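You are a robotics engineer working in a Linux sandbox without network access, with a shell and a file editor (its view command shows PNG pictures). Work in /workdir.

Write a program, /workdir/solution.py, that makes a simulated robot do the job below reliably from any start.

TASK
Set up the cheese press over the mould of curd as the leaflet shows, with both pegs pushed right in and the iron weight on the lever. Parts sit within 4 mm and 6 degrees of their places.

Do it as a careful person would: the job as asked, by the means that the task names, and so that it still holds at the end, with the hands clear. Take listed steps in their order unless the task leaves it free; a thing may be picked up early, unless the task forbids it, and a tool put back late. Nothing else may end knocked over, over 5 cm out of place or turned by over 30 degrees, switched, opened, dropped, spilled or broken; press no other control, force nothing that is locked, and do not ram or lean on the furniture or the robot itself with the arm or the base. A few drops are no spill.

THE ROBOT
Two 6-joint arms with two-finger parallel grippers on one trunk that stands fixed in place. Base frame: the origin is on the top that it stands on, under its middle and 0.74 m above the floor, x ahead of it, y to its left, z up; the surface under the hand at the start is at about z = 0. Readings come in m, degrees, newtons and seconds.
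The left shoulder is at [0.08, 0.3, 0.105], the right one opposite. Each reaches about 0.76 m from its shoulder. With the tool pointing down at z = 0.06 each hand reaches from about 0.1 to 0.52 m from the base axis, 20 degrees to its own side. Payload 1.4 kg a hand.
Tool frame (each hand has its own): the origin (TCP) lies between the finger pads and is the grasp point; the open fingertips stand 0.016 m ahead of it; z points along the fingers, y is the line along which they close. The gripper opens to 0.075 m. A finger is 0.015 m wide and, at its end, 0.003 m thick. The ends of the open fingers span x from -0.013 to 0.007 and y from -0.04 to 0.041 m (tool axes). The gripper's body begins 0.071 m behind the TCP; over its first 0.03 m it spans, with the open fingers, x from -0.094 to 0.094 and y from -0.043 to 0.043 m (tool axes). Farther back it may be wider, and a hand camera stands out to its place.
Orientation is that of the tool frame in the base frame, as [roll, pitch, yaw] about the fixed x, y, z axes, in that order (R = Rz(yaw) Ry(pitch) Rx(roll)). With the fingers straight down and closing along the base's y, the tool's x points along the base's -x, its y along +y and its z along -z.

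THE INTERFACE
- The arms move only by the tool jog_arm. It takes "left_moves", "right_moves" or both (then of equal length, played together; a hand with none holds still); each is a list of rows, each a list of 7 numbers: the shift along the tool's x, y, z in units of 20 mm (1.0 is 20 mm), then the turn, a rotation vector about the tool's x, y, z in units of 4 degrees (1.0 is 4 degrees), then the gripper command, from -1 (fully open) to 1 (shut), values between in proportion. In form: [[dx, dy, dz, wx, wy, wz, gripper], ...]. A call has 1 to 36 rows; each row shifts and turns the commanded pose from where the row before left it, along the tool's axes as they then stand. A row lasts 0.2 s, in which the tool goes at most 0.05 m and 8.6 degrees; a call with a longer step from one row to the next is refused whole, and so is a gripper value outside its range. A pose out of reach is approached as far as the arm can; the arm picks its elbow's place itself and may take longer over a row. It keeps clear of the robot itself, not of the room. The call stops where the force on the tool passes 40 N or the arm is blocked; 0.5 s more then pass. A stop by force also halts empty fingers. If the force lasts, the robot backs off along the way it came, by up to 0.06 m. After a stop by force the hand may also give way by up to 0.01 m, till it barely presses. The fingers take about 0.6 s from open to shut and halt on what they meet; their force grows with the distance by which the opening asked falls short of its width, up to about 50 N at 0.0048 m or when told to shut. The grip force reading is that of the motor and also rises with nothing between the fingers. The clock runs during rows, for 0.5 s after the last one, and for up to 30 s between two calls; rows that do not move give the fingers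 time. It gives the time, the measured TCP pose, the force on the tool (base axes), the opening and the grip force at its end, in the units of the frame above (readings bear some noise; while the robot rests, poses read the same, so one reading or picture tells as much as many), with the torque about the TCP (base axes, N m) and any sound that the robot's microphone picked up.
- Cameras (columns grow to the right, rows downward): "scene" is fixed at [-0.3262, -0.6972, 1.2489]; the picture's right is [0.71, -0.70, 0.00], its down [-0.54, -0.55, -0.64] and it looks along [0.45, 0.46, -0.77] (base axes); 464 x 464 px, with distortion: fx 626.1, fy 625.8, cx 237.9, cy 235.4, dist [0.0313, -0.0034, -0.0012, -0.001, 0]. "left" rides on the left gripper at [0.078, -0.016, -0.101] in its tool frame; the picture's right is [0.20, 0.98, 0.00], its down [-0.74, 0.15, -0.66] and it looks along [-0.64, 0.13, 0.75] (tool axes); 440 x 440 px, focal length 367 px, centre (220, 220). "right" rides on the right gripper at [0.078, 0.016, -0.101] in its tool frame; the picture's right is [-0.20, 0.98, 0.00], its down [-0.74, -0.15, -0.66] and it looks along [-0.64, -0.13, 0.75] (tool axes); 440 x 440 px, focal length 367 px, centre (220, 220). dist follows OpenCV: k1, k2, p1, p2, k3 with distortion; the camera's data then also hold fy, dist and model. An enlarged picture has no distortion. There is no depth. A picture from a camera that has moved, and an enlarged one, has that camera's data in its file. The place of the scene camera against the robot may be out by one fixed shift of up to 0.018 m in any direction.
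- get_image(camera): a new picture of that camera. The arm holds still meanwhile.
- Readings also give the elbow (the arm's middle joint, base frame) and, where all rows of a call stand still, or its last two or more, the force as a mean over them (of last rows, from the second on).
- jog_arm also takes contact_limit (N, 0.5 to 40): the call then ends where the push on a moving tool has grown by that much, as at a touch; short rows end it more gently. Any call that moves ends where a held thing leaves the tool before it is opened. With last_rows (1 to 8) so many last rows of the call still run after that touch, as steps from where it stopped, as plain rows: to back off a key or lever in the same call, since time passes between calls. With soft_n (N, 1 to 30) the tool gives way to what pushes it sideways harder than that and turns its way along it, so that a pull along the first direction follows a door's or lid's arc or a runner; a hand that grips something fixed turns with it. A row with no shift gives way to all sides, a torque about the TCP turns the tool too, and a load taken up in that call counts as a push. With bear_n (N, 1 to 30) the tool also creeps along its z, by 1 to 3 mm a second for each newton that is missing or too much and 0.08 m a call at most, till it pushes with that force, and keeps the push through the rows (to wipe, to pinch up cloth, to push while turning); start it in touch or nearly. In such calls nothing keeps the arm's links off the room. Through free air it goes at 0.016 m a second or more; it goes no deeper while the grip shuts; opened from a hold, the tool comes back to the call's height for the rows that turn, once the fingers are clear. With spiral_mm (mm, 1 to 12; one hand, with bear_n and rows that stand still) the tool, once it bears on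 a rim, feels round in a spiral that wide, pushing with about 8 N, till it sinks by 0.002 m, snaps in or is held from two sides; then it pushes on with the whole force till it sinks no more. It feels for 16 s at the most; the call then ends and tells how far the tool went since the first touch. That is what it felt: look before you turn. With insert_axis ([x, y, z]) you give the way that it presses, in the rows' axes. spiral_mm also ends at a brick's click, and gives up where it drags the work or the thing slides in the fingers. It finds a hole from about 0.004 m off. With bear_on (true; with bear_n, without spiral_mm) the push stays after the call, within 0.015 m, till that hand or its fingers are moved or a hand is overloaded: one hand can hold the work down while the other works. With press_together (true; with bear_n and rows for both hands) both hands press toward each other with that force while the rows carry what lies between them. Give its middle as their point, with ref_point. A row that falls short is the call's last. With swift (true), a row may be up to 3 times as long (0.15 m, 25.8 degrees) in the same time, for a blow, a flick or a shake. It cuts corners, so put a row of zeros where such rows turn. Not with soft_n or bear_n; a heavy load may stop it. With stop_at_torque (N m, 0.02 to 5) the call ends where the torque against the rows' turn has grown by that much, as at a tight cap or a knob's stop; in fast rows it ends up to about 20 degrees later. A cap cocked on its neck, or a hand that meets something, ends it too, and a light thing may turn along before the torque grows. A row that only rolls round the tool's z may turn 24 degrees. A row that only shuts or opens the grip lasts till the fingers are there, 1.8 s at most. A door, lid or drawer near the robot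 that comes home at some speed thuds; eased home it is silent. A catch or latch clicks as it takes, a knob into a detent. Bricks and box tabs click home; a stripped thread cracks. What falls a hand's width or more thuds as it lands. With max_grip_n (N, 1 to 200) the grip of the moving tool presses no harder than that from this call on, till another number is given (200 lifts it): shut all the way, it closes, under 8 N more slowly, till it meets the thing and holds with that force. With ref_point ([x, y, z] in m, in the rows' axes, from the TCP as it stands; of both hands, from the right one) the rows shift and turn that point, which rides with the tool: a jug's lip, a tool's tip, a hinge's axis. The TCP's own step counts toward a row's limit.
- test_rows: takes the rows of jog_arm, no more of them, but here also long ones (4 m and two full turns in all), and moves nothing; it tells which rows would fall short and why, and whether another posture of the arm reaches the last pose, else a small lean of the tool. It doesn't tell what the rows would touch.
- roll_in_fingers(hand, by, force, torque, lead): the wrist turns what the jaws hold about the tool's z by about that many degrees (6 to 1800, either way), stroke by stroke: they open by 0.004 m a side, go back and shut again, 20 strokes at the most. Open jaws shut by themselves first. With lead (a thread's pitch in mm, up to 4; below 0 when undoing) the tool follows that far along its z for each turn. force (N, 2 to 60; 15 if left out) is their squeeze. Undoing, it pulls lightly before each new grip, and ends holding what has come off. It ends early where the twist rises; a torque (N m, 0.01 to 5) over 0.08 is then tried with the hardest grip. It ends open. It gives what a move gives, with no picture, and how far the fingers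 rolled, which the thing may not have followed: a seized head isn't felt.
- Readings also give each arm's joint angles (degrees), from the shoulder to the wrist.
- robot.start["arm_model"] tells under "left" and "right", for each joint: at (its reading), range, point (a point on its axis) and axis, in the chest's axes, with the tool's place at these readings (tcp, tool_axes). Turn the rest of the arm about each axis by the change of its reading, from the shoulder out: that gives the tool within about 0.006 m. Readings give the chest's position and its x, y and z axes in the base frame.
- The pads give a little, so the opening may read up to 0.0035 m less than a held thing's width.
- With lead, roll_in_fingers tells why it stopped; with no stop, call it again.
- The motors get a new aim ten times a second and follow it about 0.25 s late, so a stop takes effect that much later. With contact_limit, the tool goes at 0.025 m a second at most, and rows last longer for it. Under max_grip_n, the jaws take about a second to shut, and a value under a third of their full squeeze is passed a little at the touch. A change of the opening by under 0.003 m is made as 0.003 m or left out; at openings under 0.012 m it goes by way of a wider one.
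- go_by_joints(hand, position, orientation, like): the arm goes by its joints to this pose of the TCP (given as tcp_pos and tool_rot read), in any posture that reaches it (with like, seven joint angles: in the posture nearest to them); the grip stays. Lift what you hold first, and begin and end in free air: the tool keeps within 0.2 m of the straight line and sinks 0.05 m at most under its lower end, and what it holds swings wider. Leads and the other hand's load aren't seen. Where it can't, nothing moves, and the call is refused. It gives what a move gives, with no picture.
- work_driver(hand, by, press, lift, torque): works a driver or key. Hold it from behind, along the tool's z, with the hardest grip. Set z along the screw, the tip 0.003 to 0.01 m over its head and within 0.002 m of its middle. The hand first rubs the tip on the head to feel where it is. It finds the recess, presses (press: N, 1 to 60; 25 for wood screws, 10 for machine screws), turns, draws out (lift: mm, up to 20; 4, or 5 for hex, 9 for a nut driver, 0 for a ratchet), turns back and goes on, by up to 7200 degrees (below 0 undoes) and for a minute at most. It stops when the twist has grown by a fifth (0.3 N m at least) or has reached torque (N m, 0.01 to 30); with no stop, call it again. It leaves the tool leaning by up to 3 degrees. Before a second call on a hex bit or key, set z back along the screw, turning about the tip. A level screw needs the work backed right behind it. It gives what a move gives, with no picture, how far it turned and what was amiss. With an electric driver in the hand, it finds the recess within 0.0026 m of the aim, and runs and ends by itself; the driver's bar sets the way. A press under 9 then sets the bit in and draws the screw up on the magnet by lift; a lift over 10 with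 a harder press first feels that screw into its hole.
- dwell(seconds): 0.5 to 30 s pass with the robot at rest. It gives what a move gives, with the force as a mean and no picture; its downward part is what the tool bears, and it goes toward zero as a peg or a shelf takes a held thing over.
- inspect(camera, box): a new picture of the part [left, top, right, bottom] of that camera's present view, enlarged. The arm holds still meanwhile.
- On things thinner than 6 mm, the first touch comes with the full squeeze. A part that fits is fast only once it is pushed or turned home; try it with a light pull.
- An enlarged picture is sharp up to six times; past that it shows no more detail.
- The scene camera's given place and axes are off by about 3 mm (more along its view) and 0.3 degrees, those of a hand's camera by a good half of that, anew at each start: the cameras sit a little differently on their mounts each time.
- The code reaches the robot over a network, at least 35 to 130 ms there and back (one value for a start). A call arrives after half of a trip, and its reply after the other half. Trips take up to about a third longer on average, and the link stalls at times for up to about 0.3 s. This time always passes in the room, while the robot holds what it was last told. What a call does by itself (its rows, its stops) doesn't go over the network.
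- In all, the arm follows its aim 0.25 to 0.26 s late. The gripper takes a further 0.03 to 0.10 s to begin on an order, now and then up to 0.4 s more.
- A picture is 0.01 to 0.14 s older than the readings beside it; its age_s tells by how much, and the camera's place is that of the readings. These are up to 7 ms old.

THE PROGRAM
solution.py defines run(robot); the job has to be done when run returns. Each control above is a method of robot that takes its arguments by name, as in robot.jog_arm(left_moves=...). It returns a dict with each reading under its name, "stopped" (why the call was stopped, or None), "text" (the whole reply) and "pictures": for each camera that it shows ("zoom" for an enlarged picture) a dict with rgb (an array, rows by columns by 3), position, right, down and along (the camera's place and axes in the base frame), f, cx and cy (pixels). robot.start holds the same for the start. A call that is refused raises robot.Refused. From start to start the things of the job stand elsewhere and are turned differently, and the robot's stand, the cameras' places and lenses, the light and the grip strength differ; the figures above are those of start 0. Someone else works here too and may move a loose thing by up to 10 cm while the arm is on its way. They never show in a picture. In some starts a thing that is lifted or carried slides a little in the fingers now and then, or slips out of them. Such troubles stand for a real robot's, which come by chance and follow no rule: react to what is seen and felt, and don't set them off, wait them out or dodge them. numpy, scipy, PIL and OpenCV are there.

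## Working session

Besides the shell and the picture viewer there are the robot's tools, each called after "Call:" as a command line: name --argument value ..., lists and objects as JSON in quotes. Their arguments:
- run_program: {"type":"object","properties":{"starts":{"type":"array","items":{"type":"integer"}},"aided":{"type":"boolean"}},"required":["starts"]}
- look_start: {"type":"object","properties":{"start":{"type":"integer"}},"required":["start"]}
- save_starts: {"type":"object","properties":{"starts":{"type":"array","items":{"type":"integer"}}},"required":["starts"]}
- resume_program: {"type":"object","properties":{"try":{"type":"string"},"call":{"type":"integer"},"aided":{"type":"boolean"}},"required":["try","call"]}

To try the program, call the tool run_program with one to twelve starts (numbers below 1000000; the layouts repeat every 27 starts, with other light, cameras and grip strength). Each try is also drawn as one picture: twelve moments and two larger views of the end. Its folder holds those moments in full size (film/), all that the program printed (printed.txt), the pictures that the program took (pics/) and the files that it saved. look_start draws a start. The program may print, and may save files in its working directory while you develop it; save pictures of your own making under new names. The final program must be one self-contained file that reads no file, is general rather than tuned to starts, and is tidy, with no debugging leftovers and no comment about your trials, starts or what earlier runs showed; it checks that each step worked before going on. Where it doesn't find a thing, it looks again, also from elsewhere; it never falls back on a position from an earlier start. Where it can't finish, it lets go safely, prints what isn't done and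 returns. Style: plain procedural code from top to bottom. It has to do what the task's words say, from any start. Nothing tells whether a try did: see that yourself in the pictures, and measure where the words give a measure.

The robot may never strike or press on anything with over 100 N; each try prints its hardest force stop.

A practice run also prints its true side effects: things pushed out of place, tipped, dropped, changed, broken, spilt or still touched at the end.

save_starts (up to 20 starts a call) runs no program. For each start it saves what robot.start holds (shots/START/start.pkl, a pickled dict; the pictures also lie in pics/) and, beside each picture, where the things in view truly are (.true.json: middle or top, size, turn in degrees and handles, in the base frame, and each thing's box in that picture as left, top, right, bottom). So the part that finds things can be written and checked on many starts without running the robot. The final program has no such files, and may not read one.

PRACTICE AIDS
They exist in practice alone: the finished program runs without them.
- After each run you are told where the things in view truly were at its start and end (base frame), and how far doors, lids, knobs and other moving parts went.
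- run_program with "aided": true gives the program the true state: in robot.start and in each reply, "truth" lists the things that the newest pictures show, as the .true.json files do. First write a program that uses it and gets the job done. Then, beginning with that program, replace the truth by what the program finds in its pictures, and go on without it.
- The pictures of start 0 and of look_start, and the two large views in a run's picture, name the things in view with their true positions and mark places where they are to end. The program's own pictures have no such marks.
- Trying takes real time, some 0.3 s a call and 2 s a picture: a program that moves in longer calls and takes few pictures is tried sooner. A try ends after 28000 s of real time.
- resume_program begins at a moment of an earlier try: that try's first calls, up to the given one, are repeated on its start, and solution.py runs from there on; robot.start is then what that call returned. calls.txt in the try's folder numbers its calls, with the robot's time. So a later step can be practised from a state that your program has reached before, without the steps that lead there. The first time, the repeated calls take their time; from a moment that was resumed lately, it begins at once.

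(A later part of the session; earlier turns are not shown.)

```bash
cd /workdir; cat src/p4_fitting.py src/p5_belief.py
```

```text
# ---------------------------------------------------------------- fitting shapes to pictures

WARMTH = {"wood": 2, "dark": 2, "pale": 2, "cream": 2, "brass": 3, "red": 2, "blue": -2}
LIGHTNESS = {"white": 1, "paper": 1, "table": 0}


def all_edges(solids):
    """Rows of (start, end, normal, normal), and which of them belong to holes."""
    cuts = {id(cut): cut for solid in solids for cut in solid["cuts"]}
    edges = [solid["edges"] for solid in solids] + [cut["edges"] for cut in cuts.values()]
    hollow = np.repeat(np.arange(len(edges)) >= len(solids), [len(e) for e in edges])
    return np.vstack(edges), hollow


def make_view(picture):
    rgb = picture["rgb"].astype(np.float32)
    log = np.log(cv2.GaussianBlur(rgb, (0, 0), 0.8) + 12)
    return {"rgb": cv2.GaussianBlur(rgb, (0, 0), 0.6), "f": picture["f"], "size": len(rgb),
            "centre": np.array([picture["cx"], picture["cy"]]) - 0.5, "maps": {},
            "tones": np.dstack([log.mean(2), log[..., 0] - log[..., 2], log[..., 0] - log[..., 1]])}


def pixels(view, points):
    return points[..., :2] / np.maximum(points[..., 2:], 1e-3) * view["f"] + view["centre"]


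def rays_through(view, uv):
    return np.c_[(uv - view["centre"]) / view["f"], np.ones(len(uv))]


def in_frame(view, uv, border=3):
    return ((uv > border) & (uv < view["size"] - 1 - border)).all(-1)


def cast(scenery, rays):
    """Depth, stuff and name of what each ray from the camera meets first."""
    depth = np.full(len(rays), 9.0)
    stuff = np.full(len(rays), "", object)
    owner = np.full(len(rays), "", object)
    ways = unit(rays)
    for name, solids, T in scenery:
        back = inverse(T)
        for solid in solids:
            middle = apply(T, solid["middle"])
            aside = middle @ middle - np.maximum(ways @ middle, 0) ** 2
            near = np.flatnonzero(aside < solid["half"] @ solid["half"])
            if len(near):
                t = first_hit(solid, back[:3, 3], rays[near] @ T[:3, :3])
                hit = t < depth[near]
                depth[near[hit]], stuff[near[hit]], owner[near[hit]] = t[hit], solid["stuff"], name
    return depth, stuff, owner


def edge_marks(view, name, T, others, count, anywhere=False):
    """Points on the edges of a part that the camera can see, with the contrast due there."""
    edges, hollow = EDGES[name]
    sight = inverse(T)[:3, 3] - edges[:, :2].mean(1)
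    facing = np.einsum("ijk,ik->ij", edges[:, 2:], sight) > 0
    sharp = (edges[:, 2] * edges[:, 3]).sum(1) < 0.84
    use = np.where(hollow, sharp, (facing[:, 0] != facing[:, 1]) | (sharp & facing[:, 0]))
    ends = apply(T, edges[:, :2])
    use &= ends[..., 2].max(1) > 0.03
    length = use * view["f"] / np.maximum(ends[..., 2].mean(1), 0.05) * np.linalg.norm(
        np.cross(ends[:, 1] - ends[:, 0], unit(ends.mean(1))), axis=1)
    total = np.r_[0, np.cumsum(length)]
    stations = np.arange(0.7, total[-1], 1.5)
    index = np.searchsorted(total, stations) - 1
    share = (stations - total[index]) / length[index]
    X = ends[index, 0] + share[:, None] * (ends[index, 1] - ends[index, 0])
    keep = np.flatnonzero((X[:, 2] > 0.03) & (anywhere | in_frame(view, pixels(view, X))))
    stride = len(keep) // (2 * count) + 1
    keep = keep[::stride]
    index, share, X = index[keep], share[keep], X[keep]
    uv = pixels(view, X)
    tangent = unit(pixels(view, X + 1e-4 * unit(ends[index, 1] - ends[index, 0])) - uv)
    normal = tangent[:, ::-1] * [1, -1]
    rays = rays_through(view, np.vstack([uv - normal, uv, uv + normal]))
    depth, stuff, owner = (a.reshape(3, -1) for a in cast(others + [(name, SHAPES[name], T)], rays))
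    bend = abs((X[:, 2] / np.maximum(depth[::2], MM)).sum(0) - 2) * view["f"]
    mine = owner[::2] == name
    seen = (depth[1] > X[:, 2] - 0.001) & mine.any(0) & (bend > 0.05)
    seen &= (mine | (depth[::2] > X[:, 2] - 0.004)).all(0)
    warm = np.array([WARMTH.get(b, 0) - WARMTH.get(a, 0) for a, b in stuff[::2].T])
    light = np.array([LIGHTNESS.get(b, np.nan) - LIGHTNESS.get(a, np.nan) for a, b in stuff[::2].T])
    kind = np.where(abs(warm) > 1, 1, np.where(abs(light) > 0, 2, 0))
    flip = np.where(kind == 1, warm < 0, (kind == 2) & (light < 0))
    marks = {"X": X, "normal": np.where(flip[:, None], -normal, normal), "kind": kind,
             "index": index, "share": share,  # DEV
             "outline": mine[0] != mine[1], "length": np.full(len(X), 1.5 * stride),
             "outward": np.where(flip, -1, 1) * (mine[0] * 1 - mine[1])}
    return {key: value[seen] for key, value in marks.items()}


def edge_maps(view, blur):
    """Edge directions as complex pictures: any edge, toward warm, toward light."""
    if 0 not in view["maps"]:
        tones = view["tones"]
        g = (cv2.Sobel(tones, -1, 1, 0) + 1j * cv2.Sobel(tones, -1, 0, 1)) / 8
        power = abs(g[..., 0]) ** 2 + 0.5 * abs(g[..., 1]) ** 2
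        maps = [(g[..., 0] ** 2 + 0.5 * g[..., 1] ** 2) / (power + 0.035 ** 2),
                g[..., 1] / np.hypot(abs(g[..., 1]), 0.07),
                g[..., 0] / np.hypot(abs(g[..., 0]), 0.07)]
        view["maps"][0] = np.array(maps, np.complex64)
    if blur not in view["maps"]:
        maps = view["maps"][0].view(np.float32).reshape(3, view["size"], -1, 2)
        maps = np.array([cv2.GaussianBlur(m, (0, 0), blur) for m in maps]).view(np.complex64)[..., 0]
        maps *= np.hypot(1, 0.7 * blur)
        maps[:, [0, -1]] = maps[:, :, [0, -1]] = 0
        view["maps"][blur] = maps
    return view["maps"][blur]


def edge_support(view, marks, uv, blur):
    """How well the picture's edges agree with each of the marks, if they fall at uv."""
    way = marks["normal"] @ [1, -1j]
    way = np.where(marks["kind"] == 0, way ** 2 * np.where(marks["outline"], 1, 0.6), way)
    u, v = np.moveaxis(np.clip(uv + 0.5, 0, view["size"] - 1).astype(int), -1, 0)
    return np.minimum((edge_maps(view, blur)[marks["kind"], v, u] * way).real, 1)


def pixel_motion(view, T, X):
    """How the pixels of points X move with a small twist of the part at T."""
    local = apply(inverse(T), X)
    motion = np.concatenate([np.broadcast_to(np.eye(3), (len(X), 3, 3)),
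                             np.cross(np.eye(3), local[:, None])], 1) @ T[:3, :3].T
    slope = X[:, None, :2] / X[:, None, 2:]
    return (motion[..., :2] - slope * motion[..., 2:]) * view["f"] / X[:, None, 2:]


def coarse_twists(view, marks, T, root, rng):
    """The likeliest twists (in units of root's columns) that lay the marks on edges."""
    motion = np.einsum("nik,ij->jnk", pixel_motion(view, T, marks["X"]), root).reshape(6, -1)
    basis, reach, _ = np.linalg.svd(motion, full_matrices=False)
    reach = reach / np.sqrt(len(marks["X"]))
    uv = pixels(view, marks["X"])
    blurs = [b for b in (12, 8, 5, 3, 2, 1.2) if b < max(reach[0] / 2.5, 1.3)][-5:]
    z = rng.normal(size=(2500 if len(blurs) > 1 else 500, 6)) * np.where(reach > blurs[0] / 2, 1.3, 0)
    z[0] = 0
    for step, blur in enumerate(np.repeat(blurs, 2)):
        moved = uv + (z @ basis.T @ motion).reshape(len(z), -1, 2)
        score = edge_support(view, marks, moved, blur).mean(1) - 0.006 * (z ** 2).sum(1)
        order = np.argsort(-score)[:40]
        best = z[order]
        jitter = np.minimum(0.6, (0.8 if step % 2 else 1.2) * blur / np.maximum(reach, 1e-6))
        z = np.vstack([best, best[(rng.random(600) ** 2 * 40).astype(int)]
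                       + rng.normal(size=(600, 6)) * jitter * rng.random((600, 1))])
    apart = np.linalg.norm((best - best[0]) * reach, axis=1) > 3
    return np.vstack([best[:1], best[apart][:1]]) @ basis.T


def edge_offsets(view, marks, span):
    """The offsets and strengths of the picture's edges across each mark."""
    steps = np.arange(-span - 2, span + 2.1, 0.5)
    normal = marks["normal"][:, None, None]
    uv = (pixels(view, marks["X"])[:, None, None] + steps[:, None, None] * normal
          + np.array([-1.3, 0, 1.3])[:, None] * normal[..., ::-1] * [1, -1]).astype(np.float32)
    rgb, tones = (cv2.remap(view[key], uv.reshape(len(uv), -1, 2), None, cv2.INTER_CUBIC,
                            borderMode=cv2.BORDER_REPLICATE).reshape(len(uv), -1, 3, 3).mean(2)
                  for key in ("rgb", "tones"))
    slope = np.linalg.norm(rgb[:, 2:] - rgb[:, :-2], axis=2)
    before, here, after = slope[:, 2:-4], slope[:, 3:-3], slope[:, 4:-2]
    peak = (here >= before) & (here > after)
    offset = steps[4:-4] + 0.25 * (after - before) / np.maximum(2 * here - before - after, 1e-6)
    step = tones[:, 7:-1] - tones[:, 1:-7]
    plain = np.hypot(step[..., 0], 0.7 * step[..., 1])
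    kind = marks["kind"][:, None]
    size = np.where(kind == 1, np.maximum(step[..., 1] + 0.25 * abs(step[..., 0]), 0),
                    np.where(kind == 2, np.maximum(step[..., 0], 0), plain))
    strength = size ** 2 / (size ** 2 + np.where(kind == 0, 0.09, 0.16) ** 2)
    return np.where(peak, offset, 0), strength * peak


def settle(view, name, prior, root, z, others):
    """Refines a twist from the prior pose till the part's edges lie on the picture's."""
    for span, widths in ((5, (2.5, 1.8, 1.3)), (3, (1.2, 0.9, 0.8))):
        T = prior @ from_twist(root @ z[:6])
        marks = edge_marks(view, name, T, others, 260)
        if len(marks["X"]) < 12:
            return None
        scale = np.clip(0.0004 * view["f"] / marks["X"][:, 2].mean(), 1, 2)
        offset, strength = edge_offsets(view, marks, round(span * scale))
        rows = np.einsum("nik,nk->ni", pixel_motion(view, T, marks["X"]), marks["normal"])
        swell = marks["outward"] * np.hypot(0.3, 0.0002 * view["f"] / marks["X"][:, 2])
        A, start = np.c_[rows @ root, swell], np.r_[z[:6], 0]
        z = start
        noise = np.hypot(0.35, 0.00015 * view["f"] / marks["X"][:, 2])
        noise *= np.sqrt(max(len(A) / 25, 1))
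        for width in np.repeat(widths, 2) * scale:
            miss = offset - (A @ (z - start))[:, None]
            match = strength / (1 + (miss / width) ** 2) ** 2
            found = offset[np.arange(len(A)), match.argmax(1)]
            match = match.max(1)
            weight = match * np.where(marks["outline"], 1, 0.7) / noise ** 2
            z = np.linalg.solve(A.T * weight @ A + np.eye(7), A.T * weight @ (found + A @ start))
    worth = np.where(marks["outline"], 1, 0.4)
    return {"pose": prior @ from_twist(root @ z[:6]), "surprise": np.linalg.norm(z),
            "middle": apply(inverse(T), marks["X"].mean(0)), "swell": swell * np.sqrt(weight),
            "extent": np.sqrt(marks["X"].var(0)[:2].sum()),
            "quality": match @ worth / worth.sum(), "length": marks["length"].sum(),
            "count": match.sum(),  # DEV
            "marks": marks, "found": found, "weight": weight, "about": T, "match": match,  # DEV
            "rows": rows * np.sqrt(weight)[:, None],
            "values": (found + A @ start) * np.sqrt(weight)}


def fit_part(view, name, prior, spread, others, rng):
    """Fits a part near its prior pose in the camera's frame; None if too little shows."""
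    values, vectors = np.linalg.eigh(spread)
    root = vectors * np.sqrt(np.maximum(values, 1e-14))
    marks = edge_marks(view, name, prior, others, 110)
    if len(marks["X"]) < 12:
        return None
    fits = [settle(view, name, prior, root, z, others)
            for z in coarse_twists(view, marks, prior, root, rng)]
    return max((f for f in fits if f), key=lambda f: f["quality"] - 0.004 * f["surprise"] ** 2,
               default=None)


def finger_solids(opening):
    levels = [(-61, -96, 24), (-47, -96, 24), (-38, -62, 19), (-15, -33, 9), (17, -6, 4)]
    solids = []
    for side in (1, -1):
        rings = [[(x, -0.5 * side, z), (8, -0.5 * side, z), (8, y * side, z), (x, y * side, z)][::side]
                 for z, x, y in levels]
        solids += [loft(rings[k:k + 2], "robot", at=shift(y=side * opening / 2)) for k in range(4)]
    return solids


HAND_SOLIDS = [box(-43, 0, -84, -56, 106, 126, "robot"), box(-44, 0, -200, -84, 64, 64, "robot")]
LINK_SOLIDS = {0: [box(10, 0, -105, 45, 100, 90, "robot")], 1: [box(0, 0, 0, 305, 85, 95, "robot")],
               2: [box(-55, 0, -35, 285, 85, 85, "robot")], 3: [box(-30, 0, -30, 112, 140, 85, "robot")]}
STALK = [box(45, 0, -128, -94, 120, 60, "robot")]
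TRUNK = [box(0, 0, 0, 110, 110, 110, "robot"),
         box(0, 0, 60, 590, 60, 60, "robot", at=spin(1, -0.29)),
         box(-120, 0, 540, 800, 170, 150, "robot")]
TABLE = [box(330, 0, -30, -0.3, 900, 2000, "table")]
EDGES = {name: all_edges(solids) for name, solids in SHAPES.items()}
# The dish's walls mirror what is round them, and the top of the follower's knob shows no rim.
EDGES["follower"] = tuple(part[EDGES["follower"][0][:, :2, 2].min(1) < 0.037] for part in EDGES["follower"])
EDGES["dish"] = tuple(part[EDGES["dish"][0][:, :2, 2].min(1) > 0.017] for part in EDGES["dish"])
# ---------------------------------------------------------------- what is known, and how well
#
# One Kalman filter holds the errors of both arms and the poses of the cameras and things.
# Each pose hangs on a parent: the room, an arm, a hand or another thing.

def doubt(shifts, turns):
    """The covariance of a pose from its spreads in mm and degrees."""
    return np.diag(np.r_[np.ones(3) * shifts * MM, np.ones(3) * turns * DEG] ** 2)


ARM_DOUBT = np.diag(np.r_[np.repeat([2.0, 0.5, 0.2], 6) ** 2 * DEG ** 2,
                          np.diag(doubt(4, 0.35)), np.diag(doubt(1.5, 0.1))])
PLAY = doubt(0.8, 0.15)
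GOOD_FIT, BAD_FIT = 0.36, 0.22
PARK = np.array([-20, -35, 95, 45, 90, 0]) * DEG
CAMERAS = {"scene": "scene", "left": "left camera", "right": "right camera"}


def camera_pose(picture):
    turn = np.stack([picture[key] for key in ("right", "down", "along")], 1)
    return pose(Rotation.from_matrix(turn).as_matrix(), picture["position"])


def read_pose(reply, hand):
    turn = Rotation.from_euler("xyz", reply[hand + "_tool_rot"], degrees=True)
    return pose(turn.as_matrix(), reply[hand + "_tcp_pos"])


def read_joints(reply, hand):
    rounded = np.delete(reply[hand + "_joint angles"], 2) * DEG
    exact = joints_for(hand, read_pose(reply, hand))
    return exact if abs(exact - rounded).max() < DEG else rounded


def new_world(robot):
    start = robot.start
    sizes = {hand + " arm": len(ARM_DOUBT) for hand in HANDS}
    sizes.update({name: 6 for name in (*HANDS, *CAMERAS.values(), *SHAPES)})
    ends = np.cumsum(list(sizes.values()))
    w = {"robot": robot, "rng": np.random.default_rng(0), "frames": {},
         "block": {name: slice(end - n, end) for (name, n), end in zip(sizes.items(), ends)},
         "cov": np.zeros((ends[-1], ends[-1])), "lens": start["pictures"], "done": [],
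         "floor": 0.0, "span": (-1, 1), "astray": set(), "step": None, "tints": {}, "faith": {}, "lead": {}, "hints": [], "hinted": 0}
    for key, value in (("errors", np.zeros(len(ARM_DOUBT))), ("load", (0.0, np.zeros(3))),
                       ("held", None), ("grasp", None), ("shunned", ()), ("opening", OPEN), ("width", OPEN), ("bias", np.zeros(6))):
        w[key] = dict.fromkeys(HANDS, value)
    w["q"] = {hand: read_joints(start, hand) for hand in HANDS}
    w["aim"] = dict(w["q"])
    set_frame(w, "scene", "room", camera_pose(start["pictures"]["scene"]), doubt(9, 0.3))
    for hand in HANDS:
        block = w["block"][hand + " arm"]
        w["cov"][block, block] = ARM_DOUBT
        set_frame(w, hand, hand + " arm", np.eye(4), PLAY)
        mount = inverse(read_pose(start, hand)) @ camera_pose(start["pictures"][hand])
        set_frame(w, CAMERAS[hand], hand, mount, doubt(1.6, 0.2))
    return w


def set_frame(w, name, parent, T, spread, slope=None):
    """Hangs a pose on a parent; slope tells how it depends on what was known before."""
    block, cov = w["block"][name], w["cov"]
    slope = np.zeros((6, len(cov))) if slope is None else slope
    cross = slope @ cov
    cross[:, block] = cross @ slope.T + spread
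    cov[block], cov[:, block] = cross, cross.T
    w["frames"][name] = (parent, T)


def loosen(w, name, spread):
    block = w["block"][name]
    w["cov"][block, block] += spread


def load_torques(w, hand, frames):
    newtons, point = w["load"][hand]
    return torques(hand, frames, point, -newtons * UP)


def bending(w, hand, q):
    """What the errors of the joints' readings grow with: nothing, the angle, the burden."""
    frames = links(hand, q)
    burden = torques(hand, frames, (-0.04, 0, -0.13), -12 * UP) + load_torques(w, hand, frames)
    return np.stack([np.ones_like(burden), q - PARK, burden], -2)


def arm_pose(w, hand, q):
    """Where the tool truly is when the joints read q, and the frames of the links."""
    errors, foot = w["errors"][hand], shift(*shoulder(hand))
    frames = links(hand, q + (bending(w, hand, q) * errors[:18].reshape(3, 6)).sum(-2))
    stand = foot @ from_twist(errors[18:24]) @ inverse(foot)
    return stand @ frames[-1] @ from_twist(errors[24:]), frames


def true_pose(w, hand, q):
    return arm_pose(w, hand, q)[0] @ w["frames"][hand][1]


def reading_for(w, hand, T, rounds=2):
    """What the joints have to read for the tool to be truly at T."""
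    q = joints_for(hand, T)
    for _ in range(rounds):
        q = joints_for(hand, T @ inverse(true_pose(w, hand, q)) @ tool_pose(hand, q))
    return q


def locate(w, name):
    """A pose in the room, and how it changes with the filter's state."""
    if name in w["frames"]:
        parent, T = w["frames"][name]
        P, slope = locate(w, parent)
        slope = adjoint(inverse(T)) @ slope
        slope[:, w["block"][name]] += np.eye(6)
        return P @ T, slope
    slope = np.zeros((6, len(w["cov"])))
    if name == "room":
        return np.eye(4), slope
    hand = name.split()[0]
    T, frames = arm_pose(w, hand, w["q"][hand])
    ways, pivots = joint_lines(hand, frames)
    joints = np.c_[np.cross(ways, T[:3, 3] - pivots) @ T[:3, :3], ways @ T[:3, :3]].T
    slope[:, w["block"][name]] = np.hstack(
        [joints * row for row in bending(w, hand, w["q"][hand])]
        + [adjoint(inverse(T) @ shift(*shoulder(hand))), np.eye(6)])
    return T, slope


def where(w, name):
    return locate(w, name)[0]


def relative(w, parent, name):
    """A pose in another's frame, its slope and its covariance."""
    (A, a), (B, b) = locate(w, parent), locate(w, name)
    T = inverse(A) @ B
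    slope = b - adjoint(inverse(T)) @ a
    return T, slope, slope @ w["cov"] @ slope.T


def rehang(w, name, parent, spread, turned=np.eye(4)):
    """Gives a thing a new parent, and new axes if it is turned into itself."""
    T, slope, _ = relative(w, parent, name)
    set_frame(w, name, parent, T @ turned, spread, adjoint(inverse(turned)) @ slope)


def correct(w, slope, values, noise):
    """Takes in a measurement."""
    cross = w["cov"] @ slope.T
    gain = np.linalg.solve(slope @ cross + noise, cross.T).T
    w["cov"] -= gain @ cross.T
    w["cov"] = (w["cov"] + w["cov"].T) / 2
    change = gain @ values
    for hand in HANDS:
        w["errors"][hand] = w["errors"][hand] + change[w["block"][hand + " arm"]]
    for name, (parent, T) in w["frames"].items():
        w["frames"][name] = (parent, T @ from_twist(change[w["block"][name]]))


def take_in(w, reply):
    """Notes the readings of a reply; an arm's play changes as it moves."""
    w["reply"] = reply
    dev_reply(w, reply)  # DEV
    for hand in HANDS:
        q = read_joints(reply, hand)
        keep = np.exp(-np.linalg.norm((q - w["q"][hand]) * LEVERS) / 0.08)
        parent, T = w["frames"][hand]
        slope = np.zeros((6, len(w["cov"])))
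        slope[:, w["block"][hand]] = keep * np.eye(6)
        set_frame(w, hand, parent, from_twist(keep * to_twist(T)), (1 - keep ** 2) * PLAY, slope)
        w["q"][hand], w["width"][hand] = q, reply[hand + "_grip_width"]
    return reply


def things(w, *but):
    return [(name, where(w, name)) for name in SHAPES if name in w["frames"] and name not in but]


# ---------------------------------------------------------------- looking

def scenery(w, viewer, *but):
    """All that can hide something from a camera, in the room's frame."""
    items = [("trunk", TRUNK, np.eye(4)), ("table", TABLE, np.eye(4))]
    for hand in HANDS:
        solids = HAND_SOLIDS + finger_solids(w["width"][hand])
        if hand != viewer:
            frames = arm_pose(w, hand, w["q"][hand])[1]
            items += [(hand, LINK_SOLIDS[k], frames[k]) for k in LINK_SOLIDS]
            solids = solids + STALK
        items.append((hand, solids, where(w, hand)))
    return items + [(name, SHAPES[name], T) for name, T in things(w, *but)]


def seen_from(T, items):
    return [(name, solids, inverse(T) @ at) for name, solids, at in items]


def lens_view(w, camera):
    lens = w["lens"][camera]
    return {"f": lens["f"], "centre": np.array([lens["cx"], lens["cy"]]), "size": len(lens["rgb"])}


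def in_sight(w, camera, points):
    """Which points of the room a camera sees, or would if nothing stood right at them."""
    view, T = lens_view(w, camera), where(w, CAMERAS[camera])
    X = apply(inverse(T), points)
    seen = in_frame(view, pixels(view, X), 15) & (X[:, 2] > 0.1)
    seen[seen] = cast(seen_from(T, scenery(w, camera)), X[seen] / X[seen, 2:])[0] > X[seen, 2] - 0.06
    return seen & (X[:, 2] < (2 if camera == "scene" else 0.8))


def window(w, camera, name, points):
    """The square of a camera's view that holds these points of a thing, or None."""
    view = lens_view(w, camera)
    size = view["size"]
    T, _, spread = relative(w, CAMERAS[camera], name)
    X = apply(T, points)
    X = X[X[:, 2] > 0.04]
    if not len(X):
        return None
    uv = pixels(view, X)
    motion = pixel_motion(view, T, X.mean(0, keepdims=True))[0]
    blur = np.sqrt(np.linalg.eigvalsh(motion.T @ spread @ motion)[-1])
    low, high = np.maximum(uv.min(0) - 3 * blur, 0), np.minimum(uv.max(0) + 3 * blur, size)
    if (high - low).min() < 6:
        return None
    side = int(np.clip(max(1.15 * (high - low).max(), 16 * blur), size / 6 + 1, size))
    left, top = np.clip((low + high - side) / 2, 0, size - side).astype(int).tolist()
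    return [left, top, left + side, top + side]


def marks_due(w, camera, square, name):
    """The edges of a thing that a picture of this square would show."""
    view, T = lens_view(w, camera), where(w, CAMERAS[camera])
    zoom = view["size"] / (square[2] - square[0])
    view.update(f=view["f"] * zoom, centre=(view["centre"] - square[:2]) * zoom)
    return edge_marks(view, name, inverse(T) @ where(w, name), seen_from(T, scenery(w, camera, name)), 40)


def snap(w, camera, square=None):
    size = len(w["lens"][camera]["rgb"])
    reply = w["robot"].inspect(camera=camera, box=square or [0, 0, size, size])
    dev_reply(w, reply)  # DEV
    return dict(make_view(reply["pictures"]["zoom"]), camera=camera)


def fit_in(w, view, name, extra):
    camera = CAMERAS[view["camera"]]
    T, _, spread = relative(w, camera, name)
    others = seen_from(where(w, camera), scenery(w, view["camera"], name))
    return fit_part(view, name, T, 1.5 * (spread + extra) + doubt(0.3, 0.1), others, w["rng"])


def believe(w, view, name, fit):
    """Takes in a fit, with room for the flaws of the shape and the lens."""
    T, slope, _ = relative(w, CAMERAS[view["camera"]], name)
    sight = fit["middle"] - inverse(T)[:3, 3]
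    flaws = doubt(0.15, 0.06)
    flaws[:3, :3] += np.outer(sight, sight) * (0.002 ** 2 + (0.00015 / fit["extent"]) ** 2)
    about = adjoint(shift(*fit["middle"]))
    basis, rows = np.linalg.qr(np.c_[fit["rows"], fit["swell"]])
    rows, swell = rows[:, :6], rows[:, 6]
    noise = np.eye(7) + np.outer(swell, swell) + rows @ about @ flaws @ about.T @ rows.T
    correct(w, rows @ slope, basis.T @ fit["values"], noise)


def wobble(w, name, size):
    """The spread of a thing that may have slid by about size mm, in the fingers or as it stands."""
    parent, T = w["frames"][name]
    if parent in HANDS:
        about, spread = adjoint(inverse(T)), doubt((1, 0.15, 1), (0.3, 1.2, 0.3))
    elif parent == "room" or name in UPRIGHT:
        about, spread = adjoint(pose(where(w, name)[:3, :3].T)), doubt((1, 1, 0.1), (0.05, 0.05, 0.5))
    elif "peg" in name:
        about, spread = np.eye(6), doubt((0.1, 0.1, 1), (0.2, 0.2, 0))
    else:
        about, spread = np.eye(6), doubt(0.7, 0.5)
    return size ** 2 * about @ spread @ about.T


def stand_at(w, name, T, size):
    """Notes that a thing stands at T, give or take size mm."""
    set_frame(w, name, "room", T, doubt(0.5, 0.15))
    loosen(w, name, wobble(w, name, size))


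def measure(w, view, name, slides=()):
    """True if the picture shows the thing where it should be, or slid by one of the given
    distances; False if it is plainly not there; None if the picture can't tell."""
    best = None
    for size in (0, *slides):
        extra = wobble(w, name, size)
        fit = fit_in(w, view, name, extra)
        if fit and fit["length"] > 60:
            worth = fit["quality"] - 0.1 * (size > 0) - 0.1 * max(fit["surprise"] - 3.5, 0)
            if best is None or worth > best["worth"]:
                best = dict(fit, worth=worth, extra=extra)
                best["slid"] = size  # DEV
        if best is None or best["worth"] > GOOD_FIT + 0.2:
            break
    dev_fit(w, view, name, best)  # DEV
    if best is None or best["worth"] < GOOD_FIT:
        return False if best and best["quality"] < BAD_FIT else None
    loosen(w, name, best["extra"])
    believe(w, view, name, best)
    return True


def look(w, camera, names, points=None, slides=(3,)):
    """Pictures the last named thing, or some points of it, and measures all that are named."""
    square = window(w, camera, names[-1], CORNERS[names[-1]] if points is None else points)
    if square is None or all(marks_due(w, camera, square, name)["length"].sum() < 80 for name in names):
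        return None
    view = snap(w, camera, square)
    return [measure(w, view, name, slides) for name in names][-1]


def look_round(w, camera):
    """Measures all that a camera's whole view shows, the big things first; tells what is amiss."""
    view = snap(w, camera)
    names = sorted((name for name, _ in things(w, "leaflet")), key=lambda name: -np.ptp(CORNERS[name], axis=0).sum())
    return [name for name in names if measure(w, view, name) is False]
```

```bash
cd /workdir; cat src/p8b_search.py
```

```text
# ---------------------------------------------------------------- searching pictures

# Lightness, red against blue and red against green, less the table's; and their spreads.
TONES = {"wood": ((0.05, 0.73, 0.35), (0.4, 0.16, 0.07)), "dark": ((-0.47, 0.48, 0.3), (0.3, 0.16, 0.09)),
         "pale": ((0.5, 0.52, 0.17), (0.4, 0.17, 0.08)), "white": ((0.7, 0.22, 0.06), (0.3, 0.24, 0.08)),
         "paper": ((0.85, 0.05, 0.02), (0.35, 0.15, 0.08)), "steel": ((0.4, 0.05, 0.02), (0.7, 0.1, 0.05)),
         "iron": ((-0.5, 0.06, 0.04), (0.3, 0.1, 0.06)), "red": ((0, 1.05, 1), (0.5, 0.4, 0.35)),
         "cream": ((0.6, 0.4, 0.11), (0.4, 0.17, 0.08)),
         "blue": ((0.1, -0.6, -0.23), (0.5, 0.25, 0.18))}


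# The most distinct things come first, and holders before what they hold.
SEARCH_ORDER = ("base", "mould", "leaflet", *POSTS, "peg block", "rack", "lever", "cradle", "rail",
                "dish", "follower", "weight", "ram", "long peg", "short peg")
TABLE_AREA = ((0.36, 0), (0.38, 0.9))
CELLS = np.mgrid[0.03:0.72:0.04, -0.88:0.9:0.04, 0.02:0.03].reshape(3, -1).T
NOTHING = {"match": 0, "share": 0, "worth": 0}
FOUND, DOUBTED, SURE = 0.3, 0.2, 0.3
# How far a search goes: things as they usually stand, also lying over, or fallen anyhow.
USUAL, LYING, FALLEN = range(3)
# The turn that leaves a thing's outline much the same.
RIVALS = {"base": np.pi, "lever": np.pi, "drilled post": np.pi / 2, "plain post": np.pi / 2}


def grounded(name, T):
    """A thing's pose, shifted so that it touches the table with its middle over the origin."""
    return moved(T, -np.r_[apply(T, MIDDLE[name])[:2], apply(T, CORNERS[name])[:, 2].min()])


def rests(name):
    """The ways in which a thing can lie on a flat top, the usual one first; long sides along x."""
    side, edge = spin(1, np.pi / 2), spin(0, np.pi / 2)
    turns = [np.eye(4)]
    if "post" in name:
        turns += [side, edge @ side]
    elif name == "lever":
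        turns += [spin(1, 2.3 * DEG), edge @ spin(2, 2.3 * DEG), inverse(edge) @ spin(2, -2.3 * DEG)]
    elif name in ("long peg", "short peg", "ram"):
        turns += [resting_pose(name)]
    elif name in ("rail", "weight", "follower"):
        turns += [spin(1, 134 * DEG) if name == "follower" else edge]
    poses = [grounded(name, T) for T in turns]
    if name == "lever":
        poses[0] = moved(poses[0], -0.0093 * UP)
    return poses


def leaning(name):
    """The ways in which a thing lies with one end on something."""
    poses = rests(name)[name not in UPRIGHT + ("rail",):][:2]
    return [grounded(name, spin(1, tilt * DEG) @ T) for T in poses for tilt in (-22, 22)]


def pixel_grid(view, step):
    return np.mgrid[2:view["size"] - 2:step, 2:view["size"] - 2:step].reshape(2, -1).T


def tinted(w, view):
    """Adds to a view its tones less those of the table."""
    camera, uv = where(w, CAMERAS[view["camera"]]), pixel_grid(view, 8)
    rays = rays_through(view, uv)
    depth, stuff, _ = cast(seen_from(camera, scenery(w, view["camera"])), rays)
    off_middle = np.linalg.norm(apply(camera, rays * depth[:, None]) - (0.35, 0, 0), axis=1)
    u, v = uv[np.argsort(off_middle + 9 * (stuff != "table"))[:sum(stuff == "table") * 2 // 3 + 1]].T
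    table = np.median(view["tones"][v, u], 0)
    return dict(view, tints=view["tones"] - np.clip(table, (0, -0.1, -0.05), (9, 0.22, 0.11)))


def likeness(tints, *stuffs):
    """How well colours suit any of these stuffs."""
    misses = [(((tints - TONES[stuff][0]) / TONES[stuff][1]) ** 2).sum(-1) for stuff in stuffs]
    return np.exp(-np.min(misses, 0) / 4)


def fresh_colour(view, name, known):
    """How well each pixel suits a thing; less where a known thing accounts for it as well."""
    colour, uv = likeness(view["tints"], SHAPES[name][0]["stuff"]), pixel_grid(view, 4)
    stuffs, usual = cast(known, rays_through(view, uv))[1], np.zeros(colour.shape, np.float32)
    for stuff in set(stuffs) & set(TONES):
        u, v = uv[stuffs == stuff].T
        usual[v, u] = likeness(view["tints"][v, u], stuff) > 0.8 * colour[v, u]
    return colour * (1 - 0.3 * cv2.dilate(usual, np.ones((4, 4))))


def inner_points(name):
    balls = part_balls(name)[:len(part_balls(name)) if "peg" not in name else 3]
    return balls[np.linspace(0, len(balls) - 1, 16).astype(int), :3]


def rarity(marks, whole):
    """Weights that make each direction of an outline count alike, its ends as much as its sides."""
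    ways, all_ways = (m["normal"] * np.where(m["outline"], m["outward"], 1)[:, None] for m in (marks, whole))
    return marks["length"] / (np.exp(6 * (ways @ all_ways.T - 1)) @ whole["length"] + 0.03 * whole["length"].sum())


def candidates(w, view, name, poses, area):
    """Scores and poses of a thing that rests in one of these poses within an area (middle and
    half size); the best first, and no two alike."""
    camera = where(w, CAMERAS[view["camera"]])
    known = seen_from(camera, scenery(w, view["camera"], name))
    back, inner, colour = inverse(camera), inner_points(name), fresh_colour(view, name, known)
    grid = pixel_grid(view, 2)
    spread = 9 + int(view["f"] / 50)
    grid = grid[cv2.dilate(cv2.blur(colour, (3, 3)), np.ones((spread, spread)))[grid[:, 1], grid[:, 0]] > 0.5]
    rays, tiles = rays_through(view, grid), grid * 5 // view["size"] @ (1, 5)
    found = []
    for rest in poses:
        depth = (apply(rest, MIDDLE[name])[2] - camera[2, 3]) / np.minimum(rays @ camera[2, :3], -1e-3)
        places = apply(camera, rays * depth[:, None]) * [1, 1, 0]
        possible = (depth > 0.1) & (abs(places[:, :2] - area[0]) < area[1]).all(1)
        possible[possible] = depth[possible] < cast(known, rays[possible])[0]
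        reach = np.linalg.norm(apply(rest, CORNERS[name])[:, :2], axis=1).max()
        for tile in np.unique(tiles[possible]):
            group = possible & (tiles == tile)
            centre, size = places[group].mean(0), reach * view["f"] / depth[group].mean()
            blur = 2 if size < 30 else 3 if size < 80 else 5
            offsets = (places[group] - centre)[::1 + blur // 2, None] @ camera[:3, :3]
            count = 1 if name in ROUND and rest[2, 2] > 0.99 else int(max(2 * size / blur, 24))
            for heading in spin(2, np.arange(count) * 2 * np.pi / count):
                T = moved(heading @ rest, centre)
                uv = np.clip(pixels(view, apply(back @ T, inner) + offsets) + 0.5, 0, view["size"] - 1).astype(int)
                tint = colour[uv[..., 1], uv[..., 0]].mean(1)
                near = np.flatnonzero(tint > 0.3)
                marks = len(near) and edge_marks(view, name, back @ T, [("table", TABLE, back)], 30, True)
                if marks and len(marks["X"]) >= 12:
                    marks["kind"] *= apply(rest, CORNERS[name])[:, 2].min() < 0.02
                    support = edge_support(view, marks, pixels(view, marks["X"] + offsets[near]), blur)
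                    score = tint[near] * np.average(support, 1, rarity(marks, marks) ** 0.5)
                    found.append((score.max(), moved(T, camera[:3, :3] @ offsets[near[score.argmax()], 0])))
    return sorted(found, key=lambda pair: -pair[0])


def unlike(found, name, count, far, turn):
    """The first few of the (score, pose) pairs that lie or are turned this far apart."""
    kept, middle = [], shift(*MIDDLE[name])
    for score, T in found:
        if len(kept) < count and all(np.greater(gap(T @ middle, U @ middle), (far, turn)).any() for U in kept):
            kept.append(T)
    return kept


def draft(w):
    """A copy of what is known, to try a guess on."""
    return dict(w, frames=dict(w["frames"]), cov=w["cov"].copy(), errors=dict(w["errors"]))


def aimed(w, camera, name, T):
    """A draft in which a camera sees the middle of a thing where it would be at T."""
    w = draft(w)
    seen, slope, _ = relative(w, CAMERAS[camera], name)
    middle, wanted = (apply(U, MIDDLE[name]) for U in (seen, inverse(where(w, CAMERAS[camera])) @ T))
    rows = np.vstack([pixel_motion({"f": middle[2] / 0.004}, seen, middle[None])[0].T,
                      np.r_[0, 0, 0, T[2, :3]] / (6 * DEG)])
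    correct(w, rows @ slope, (wanted * middle[2] / wanted[2] - middle) / 0.004, np.eye(3))
    return w


def supposing(w, camera, name, T, level):
    """A draft in which a thing is found anew at T."""
    w, about = draft(w), adjoint(pose(T[:3, :3].T))
    height, tilt = (10, 6) if level == FALLEN else (0.7, 0.2)
    set_frame(w, name, "room", T, about @ doubt((200, 200, height), (tilt, tilt, 30)) @ about.T)
    return aimed(w, camera, name, T)


def clashes(w, name):
    """Whether a thing would lie inside another."""
    balls = np.c_[apply(where(w, name), inner_points(name)), np.zeros(16)]
    return (room_to_things(balls[:, None], obstacles(things(w, name, "leaflet"))) < 0.002).mean() > 0.3


def weigh(w, view, name, wanted=0.7):
    """Fits a thing in a draft. Tells how well its edges and its colour match a view and what
    share of its outline shows; the match is worth less if that is under the wanted share."""
    dev_record(w, view, name)  # DEV
    fit, parent = fit_in(w, view, name, 0), w["frames"][name][0]
    if not fit or fit["length"] < 150:
        return NOTHING
    believe(w, view, name, fit)
    camera = where(w, CAMERAS[view["camera"]])
    others = seen_from(camera, scenery(w, view["camera"], name))
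    T, uv = inverse(camera) @ where(w, name), pixel_grid(view, 5)
    holder = [item for item in others if item[0] in ("table", parent)]
    shown, whole = ({key: value[marks["outline"]] for key, value in marks.items()} for marks in
                    (edge_marks(view, name, T, others, 150), edge_marks(view, name, T, holder, 150, True)))
    _, stuff, owner = cast(others + [(name, SHAPES[name], T)], rays_through(view, uv))
    u, v = uv[(owner == name) & (stuff == SHAPES[name][0]["stuff"])].T
    if len(u) < 20 or min(len(shown["X"]), len(whole["X"])) < 12 or (parent == "room" and clashes(w, name)):
        return NOTHING
    weights = rarity(shown, whole)
    support = np.average(edge_support(view, shown, pixels(view, shown["X"]), 2), None, weights)
    stuffs = ("wood", "dark") if name in POSTS else (SHAPES[name][0]["stuff"],)
    tint = min(likeness(view["tints"][v, u], *stuffs).mean() / 0.55, 1)
    share = min(weights.sum() / rarity(whole, whole).sum(), 1)
    match = (fit["quality"] - 0.1 * max(fit["surprise"] - 3.5, 0)) * max(support, 0) * tint
    dev_weigh(w, view, name, fit, match, support, tint, share)  # DEV
    return {"match": match, "share": share, "worth": match * min(share / wanted, 1), "draft": w,
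            "tint": np.median(view["tints"][v, u], 0)}


def best_of(guesses):
    return max(guesses, key=lambda guess: guess["worth"], default=NOTHING)


def close_up(w, camera, name):
    """An enlarged view of where a thing is thought to be; None if it wouldn't show."""
    square = window(w, camera, name, CORNERS[name])
    if square and marks_due(w, camera, square, name)["length"].sum() > 150:
        return tinted(w, snap(w, camera, square))
    return None


def homes(w, name):
    """Drafts with a thing in each of the places that are made for it."""
    places = []
    if name == "cradle" and "lever" in w["frames"]:
        lever = where(w, "lever")
        heading = spin(2, np.arctan2(lever[1, 0], lever[0, 0]))
        places = [("room", shift(*lever[:2, 3]) @ heading, doubt((8, 1, 0.5), (0.2, 0.2, 1)))]
    elif name == "lever" and "cradle" in w["frames"]:
        places = [("room", where(w, "cradle") @ spin(2, turn), doubt((8, 1, 1), (0.5, 0.3, 1))) for turn in (0, np.pi)]
    elif name == "ram":
        places = [("rack", shift(x, 0, 0.004), doubt(1, 1.5)) for x in (0.07, 0, -0.07)]
    elif name in ("long peg", "short peg"):
        places = [("peg block", spin(2, turn) @ peg_seat(x, -45, 30), doubt((1, 1, 3), (2, 2, 0)))
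                  for turn in (0, np.pi) for x in (-30, 30)]
    if name == w["step"]:
        anchor = SEATS[name][0]
        places.append((anchor, inverse(where(w, anchor)) @ seat_of(w, name), doubt(4, 2)))
    drafts = []
    for parent, T, spread in places:
        if parent == "room" or parent in w["frames"]:
            drafts.append(draft(w))
            set_frame(drafts[-1], name, parent, T, spread)
    return drafts


def guesses(w, view, name, level):
    """Weighs the places where a thing may be in a view: its homes, the table, the top of the
    base, and leaning or lying on other things."""
    camera, poses = view["camera"], rests(name)
    for trial in homes(w, name):
        close = close_up(trial, camera, name)
        yield [weigh(trial, close, name, 0.25)] if close else []
    raised = [moved(T, 0.046 * UP) for T in poses]
    searches = [] if level == USUAL and name in ("ram", "long peg", "short peg") else [(poses[:1], TABLE_AREA)]
    if level == LYING and name in SEATS and "base" in w["frames"]:
        searches += [(raised, (where(w, "base")[:2, 3], 0.17))]
    if level >= LYING:
        searches += [(poses[1:], TABLE_AREA)]
    if level == FALLEN:
        searches += [(raised, TABLE_AREA), (leaning(name), TABLE_AREA)]
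    for poses, area in searches:
        found = [pair for pair in candidates(w, view, name, poses, area) if pair[0] > 0.14]
        for T in unlike(found, name, 3, 0.04, np.inf):
            close, middle = close_up(supposing(w, camera, name, T, LYING), camera, name), apply(T, MIDDLE[name])
            near = candidates(w, close, name, poses, (middle[:2], 0.03)) if close else []
            yield [weigh(supposing(w, camera, name, U, level), close, name) for U in unlike(near, name, 4, 0.01, 0.3)]


def accept(w, name, guess):
    w.update({key: guess["draft"][key] for key in ("frames", "cov", "errors")})
    w["tints"].setdefault(name, []).append(guess["tint"])


def find_in(w, camera, names, level):
    """Searches a camera's view for things; tells which were found."""
    view, found = tinted(w, snap(w, camera)), []
    for name in names:
        best = NOTHING
        for some in guesses(w, view, name, level):
            best = best_of([best] + some)
            if best["worth"] > 1.5 * FOUND:
                break
        note(w, "find", camera, name, float(best["worth"]), dev_error(best["draft"], name) if best["worth"] else "")  # DEV
        if best["worth"] > FOUND:
            accept(w, name, best)
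            w["faith"][name], w["lead"][name] = min(best["worth"] - DOUBTED, 0.7 * SURE), 0.02
            found.append(name)
        elif best["worth"] > 0.1 and best["match"] > DOUBTED:
            w["hints"].append(apply(where(best["draft"], name), MIDDLE[name]))
    return found


def nearness(point, reach):
    return np.exp(-((CELLS - point)[:, :2] ** 2).sum(1) / reach ** 2)


def still_unseen(w, camera, unseen, spot):
    """How much each cell of the table is worth another look, after a look toward a spot."""
    hidden = 0.9 - 0.7 * nearness(spot, 0.15)
    unseen = unseen * np.where(in_sight(w, camera, CELLS), 0.5 if camera == "scene" else 0.25, hidden)
    while w["hints"]:
        near = nearness(w["hints"].pop(), 0.1)
        unseen += 2 * unseen.max() * near * 0.2 ** w["hinted"]
        w["hinted"] += near
    return unseen / unseen.max()


def forget(w, name):
    for other, (parent, _) in list(w["frames"].items()):
        if parent == name:
            forget(w, other)
    for key in ("frames", "tints", "faith"):
        w[key].pop(name)


def turned_round(w, name):
    """A draft with a thing turned the other way that it may seem to stand."""
    w, middle = draft(w), shift(*MIDDLE[name])
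    rehang(w, name, w["frames"][name][0], wobble(w, name, 1), middle @ spin(2, RIVALS[name]) @ inverse(middle))
    return w


def confirm(w, camera, name):
    """Checks a find from another side, and forgets one that isn't there."""
    view, T = close_up(w, camera, name), where(w, name)
    if view is None:
        return
    middle, about = apply(T, MIDDLE[name]), adjoint(shift(*-MIDDLE[name]))[:3]
    blur = np.sqrt(np.trace(about @ relative(w, CAMERAS[camera], name)[2] @ about.T))
    drafts = [draft(w)]
    if blur > 0.012:
        found = candidates(w, view, name, [moved(T, -middle * [1, 1, 0])], (middle[:2], 2 * blur + 0.02))
        found = [(score, U) for score, U in found if gap(T, U)[1] < 12 * DEG and score > 0.16]
        drafts = [aimed(w, camera, name, U) for U in unlike(found, name, 3, 0.015, np.inf)]
    rivals = [turned_round(trial, name) for trial in drafts if name in RIVALS]
    guess, rival = (best_of([weigh(trial, view, name) for trial in some]) for some in (drafts, rivals))
    if guess["match"] < 1.5 * FOUND and guess["share"] > 0.4 and blur < 0.012:
        trial = draft(w)
        loosen(trial, name, wobble(w, name, 4))
        freer = weigh(trial, view, name)
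        guess = freer if freer["match"] > guess["match"] + 0.15 else guess
    if rivals:
        w["lead"][name] += (guess["match"] - rival["match"]) * min(guess["share"], rival["share"]) ** 2
        if w["lead"][name] < 0:
            guess, w["lead"][name] = rival, -w["lead"][name]
    if guess["worth"] > FOUND if blur > 0.012 else guess["match"] > DOUBTED + 0.05:
        accept(w, name, guess)
    elif blur > 0.012:
        return
    w["faith"][name] = min(w["faith"][name] + (guess["match"] - DOUBTED) * guess["share"] ** 2, 2 * SURE)
    note(w, "confirm", camera, name, float(guess["match"]), float(guess["share"]), blur / MM, "faith", w["faith"][name], w["lead"][name])  # DEV
    if w["faith"][name] < 0:
        forget(w, name)


def look_from_above(w, points, weights):
    """Takes a hand's camera high over the points that weigh most, and checks all that it sees."""
    near = np.exp(-((points[:, None] - points) ** 2).sum(-1) / 0.15 ** 2)
    spot = points[np.argmax(near @ weights * weights ** 0.2)]
    hand = overlook(w, spot, points, weights)
    for name in SEARCH_ORDER:
        if name in w["frames"] and name not in w["astray"] and not holder_of(w, name):
            confirm(w, hand, name)
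    return hand, spot


def missing(w):
    return [name for name in SEARCH_ORDER if name not in w["frames"]]


def sort_posts(w):
    """Names the posts by their wood: the drilled one is the darker."""
    drilled, plain = (np.mean(w["tints"][post], 0) @ (1, 3, -3) if post in w["frames"] else 0.85 for post in POSTS)
    note(w, "POSTS", drilled, plain)  # DEV
    if drilled > plain:
        names = dict(zip(POSTS, POSTS[::-1]))
        for key in ("frames", "block", "tints", "faith", "lead"):
            w[key] = {names.get(name, name): value for name, value in w[key].items()}


def tour(w, looks, level):
    """Looks over the table till each thing is found and has been seen from more than one side."""
    find_in(w, "scene", missing(w), level)
    unseen, patience = still_unseen(w, "scene", 1, np.zeros(3)), dict.fromkeys(SEARCH_ORDER, 1.0)
    for _ in range(looks):
        sort_posts(w)
        unsure = [name for name in SEARCH_ORDER if w["faith"].get(name, 1) < SURE and patience[name] > 0.3]
        note(w, "TOUR", unsure, missing(w))  # DEV
        if not unsure and not missing(w):
            break
        middle = np.mean([T[1, 3] for _, T in things(w)] + [0])
        points = np.vstack([CELLS] + [apply(where(w, name), inner_points(name) * (1.1, 1.1, 1)) for name in unsure])
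        weights = np.r_[unseen * np.exp(-((CELLS[:, 1] - middle) / 0.62) ** 4) * bool(missing(w)),
                        np.repeat([2 * patience[name] for name in unsure], 16)]
        hand, spot = look_from_above(w, points, weights)
        for name, seen in zip(unsure, in_sight(w, hand, points[len(CELLS):]).reshape(-1, 16)):
            patience[name] *= 0.95 - 0.35 * seen.mean()
        for name in find_in(w, hand, missing(w), level):
            patience[name] = 1.0
            confirm(w, "scene", name)
        unseen = still_unseen(w, hand, unseen, spot)


def find_all(w):
    """Finds the things: first as they usually stand, then however they may lie."""
    tour(w, 7, USUAL)
    tour(w, 22, LYING)
    sort_posts(w)
    sideways = np.concatenate([apply(T, CORNERS[name])[:, 1] for name, T in things(w)] + [[0]])
    w["span"] = sideways.min(), sideways.max()
    w["cov"] *= 2


def survey(w, name):
    """Measures a thing from two sides with each free hand's camera; False if it isn't there."""
    w["floor"] = 0.0
    for hand in sorted(2 * HANDS, key=lambda hand: gap(shift(*shoulder(hand)), where(w, name))[0]):
        if name in w["frames"] and not w["held"][hand]:
            make_way(w, hand)
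            w["opening"][hand] = OPEN
            if watch(w, hand, [name], CORNERS[name], lead_doubt(w, name, MIDDLE[name], "room", 0)):
                confirm(w, hand, name)
                look_round(w, hand)
    return name in w["frames"]


def seek(w, name):
    """Looks for a thing that isn't where it was: from where the cameras are, then from above."""
    note(w, "SEEK", name)  # DEV
    middle = where(w, name)[:3, 3] if name in w["frames"] else (0.36, 0, 0)
    unseen, w["hinted"] = 1 / (1 + (np.linalg.norm((CELLS - middle)[:, :2], axis=1) / 0.15) ** 3), 0
    if any(find_in(w, camera, [name], FALLEN) and survey(w, name) for camera in CAMERAS):
        return True
    for attempt in range(14):
        for hand in HANDS:
            if not w["held"][hand] and where(w, hand)[2, 3] < TALLEST:
                rise(w, hand)
        w["floor"], camera = TALLEST, "scene"
        if attempt:
            camera, spot = look_from_above(w, CELLS, unseen)
        else:
            for hand in HANDS:
                make_way(w, hand)
        if find_in(w, camera, [name], FALLEN) and survey(w, name):
            return True
        unseen = still_unseen(w, camera, unseen, spot if attempt else np.zeros(3))
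    w["floor"] = 0.0
    return False
```

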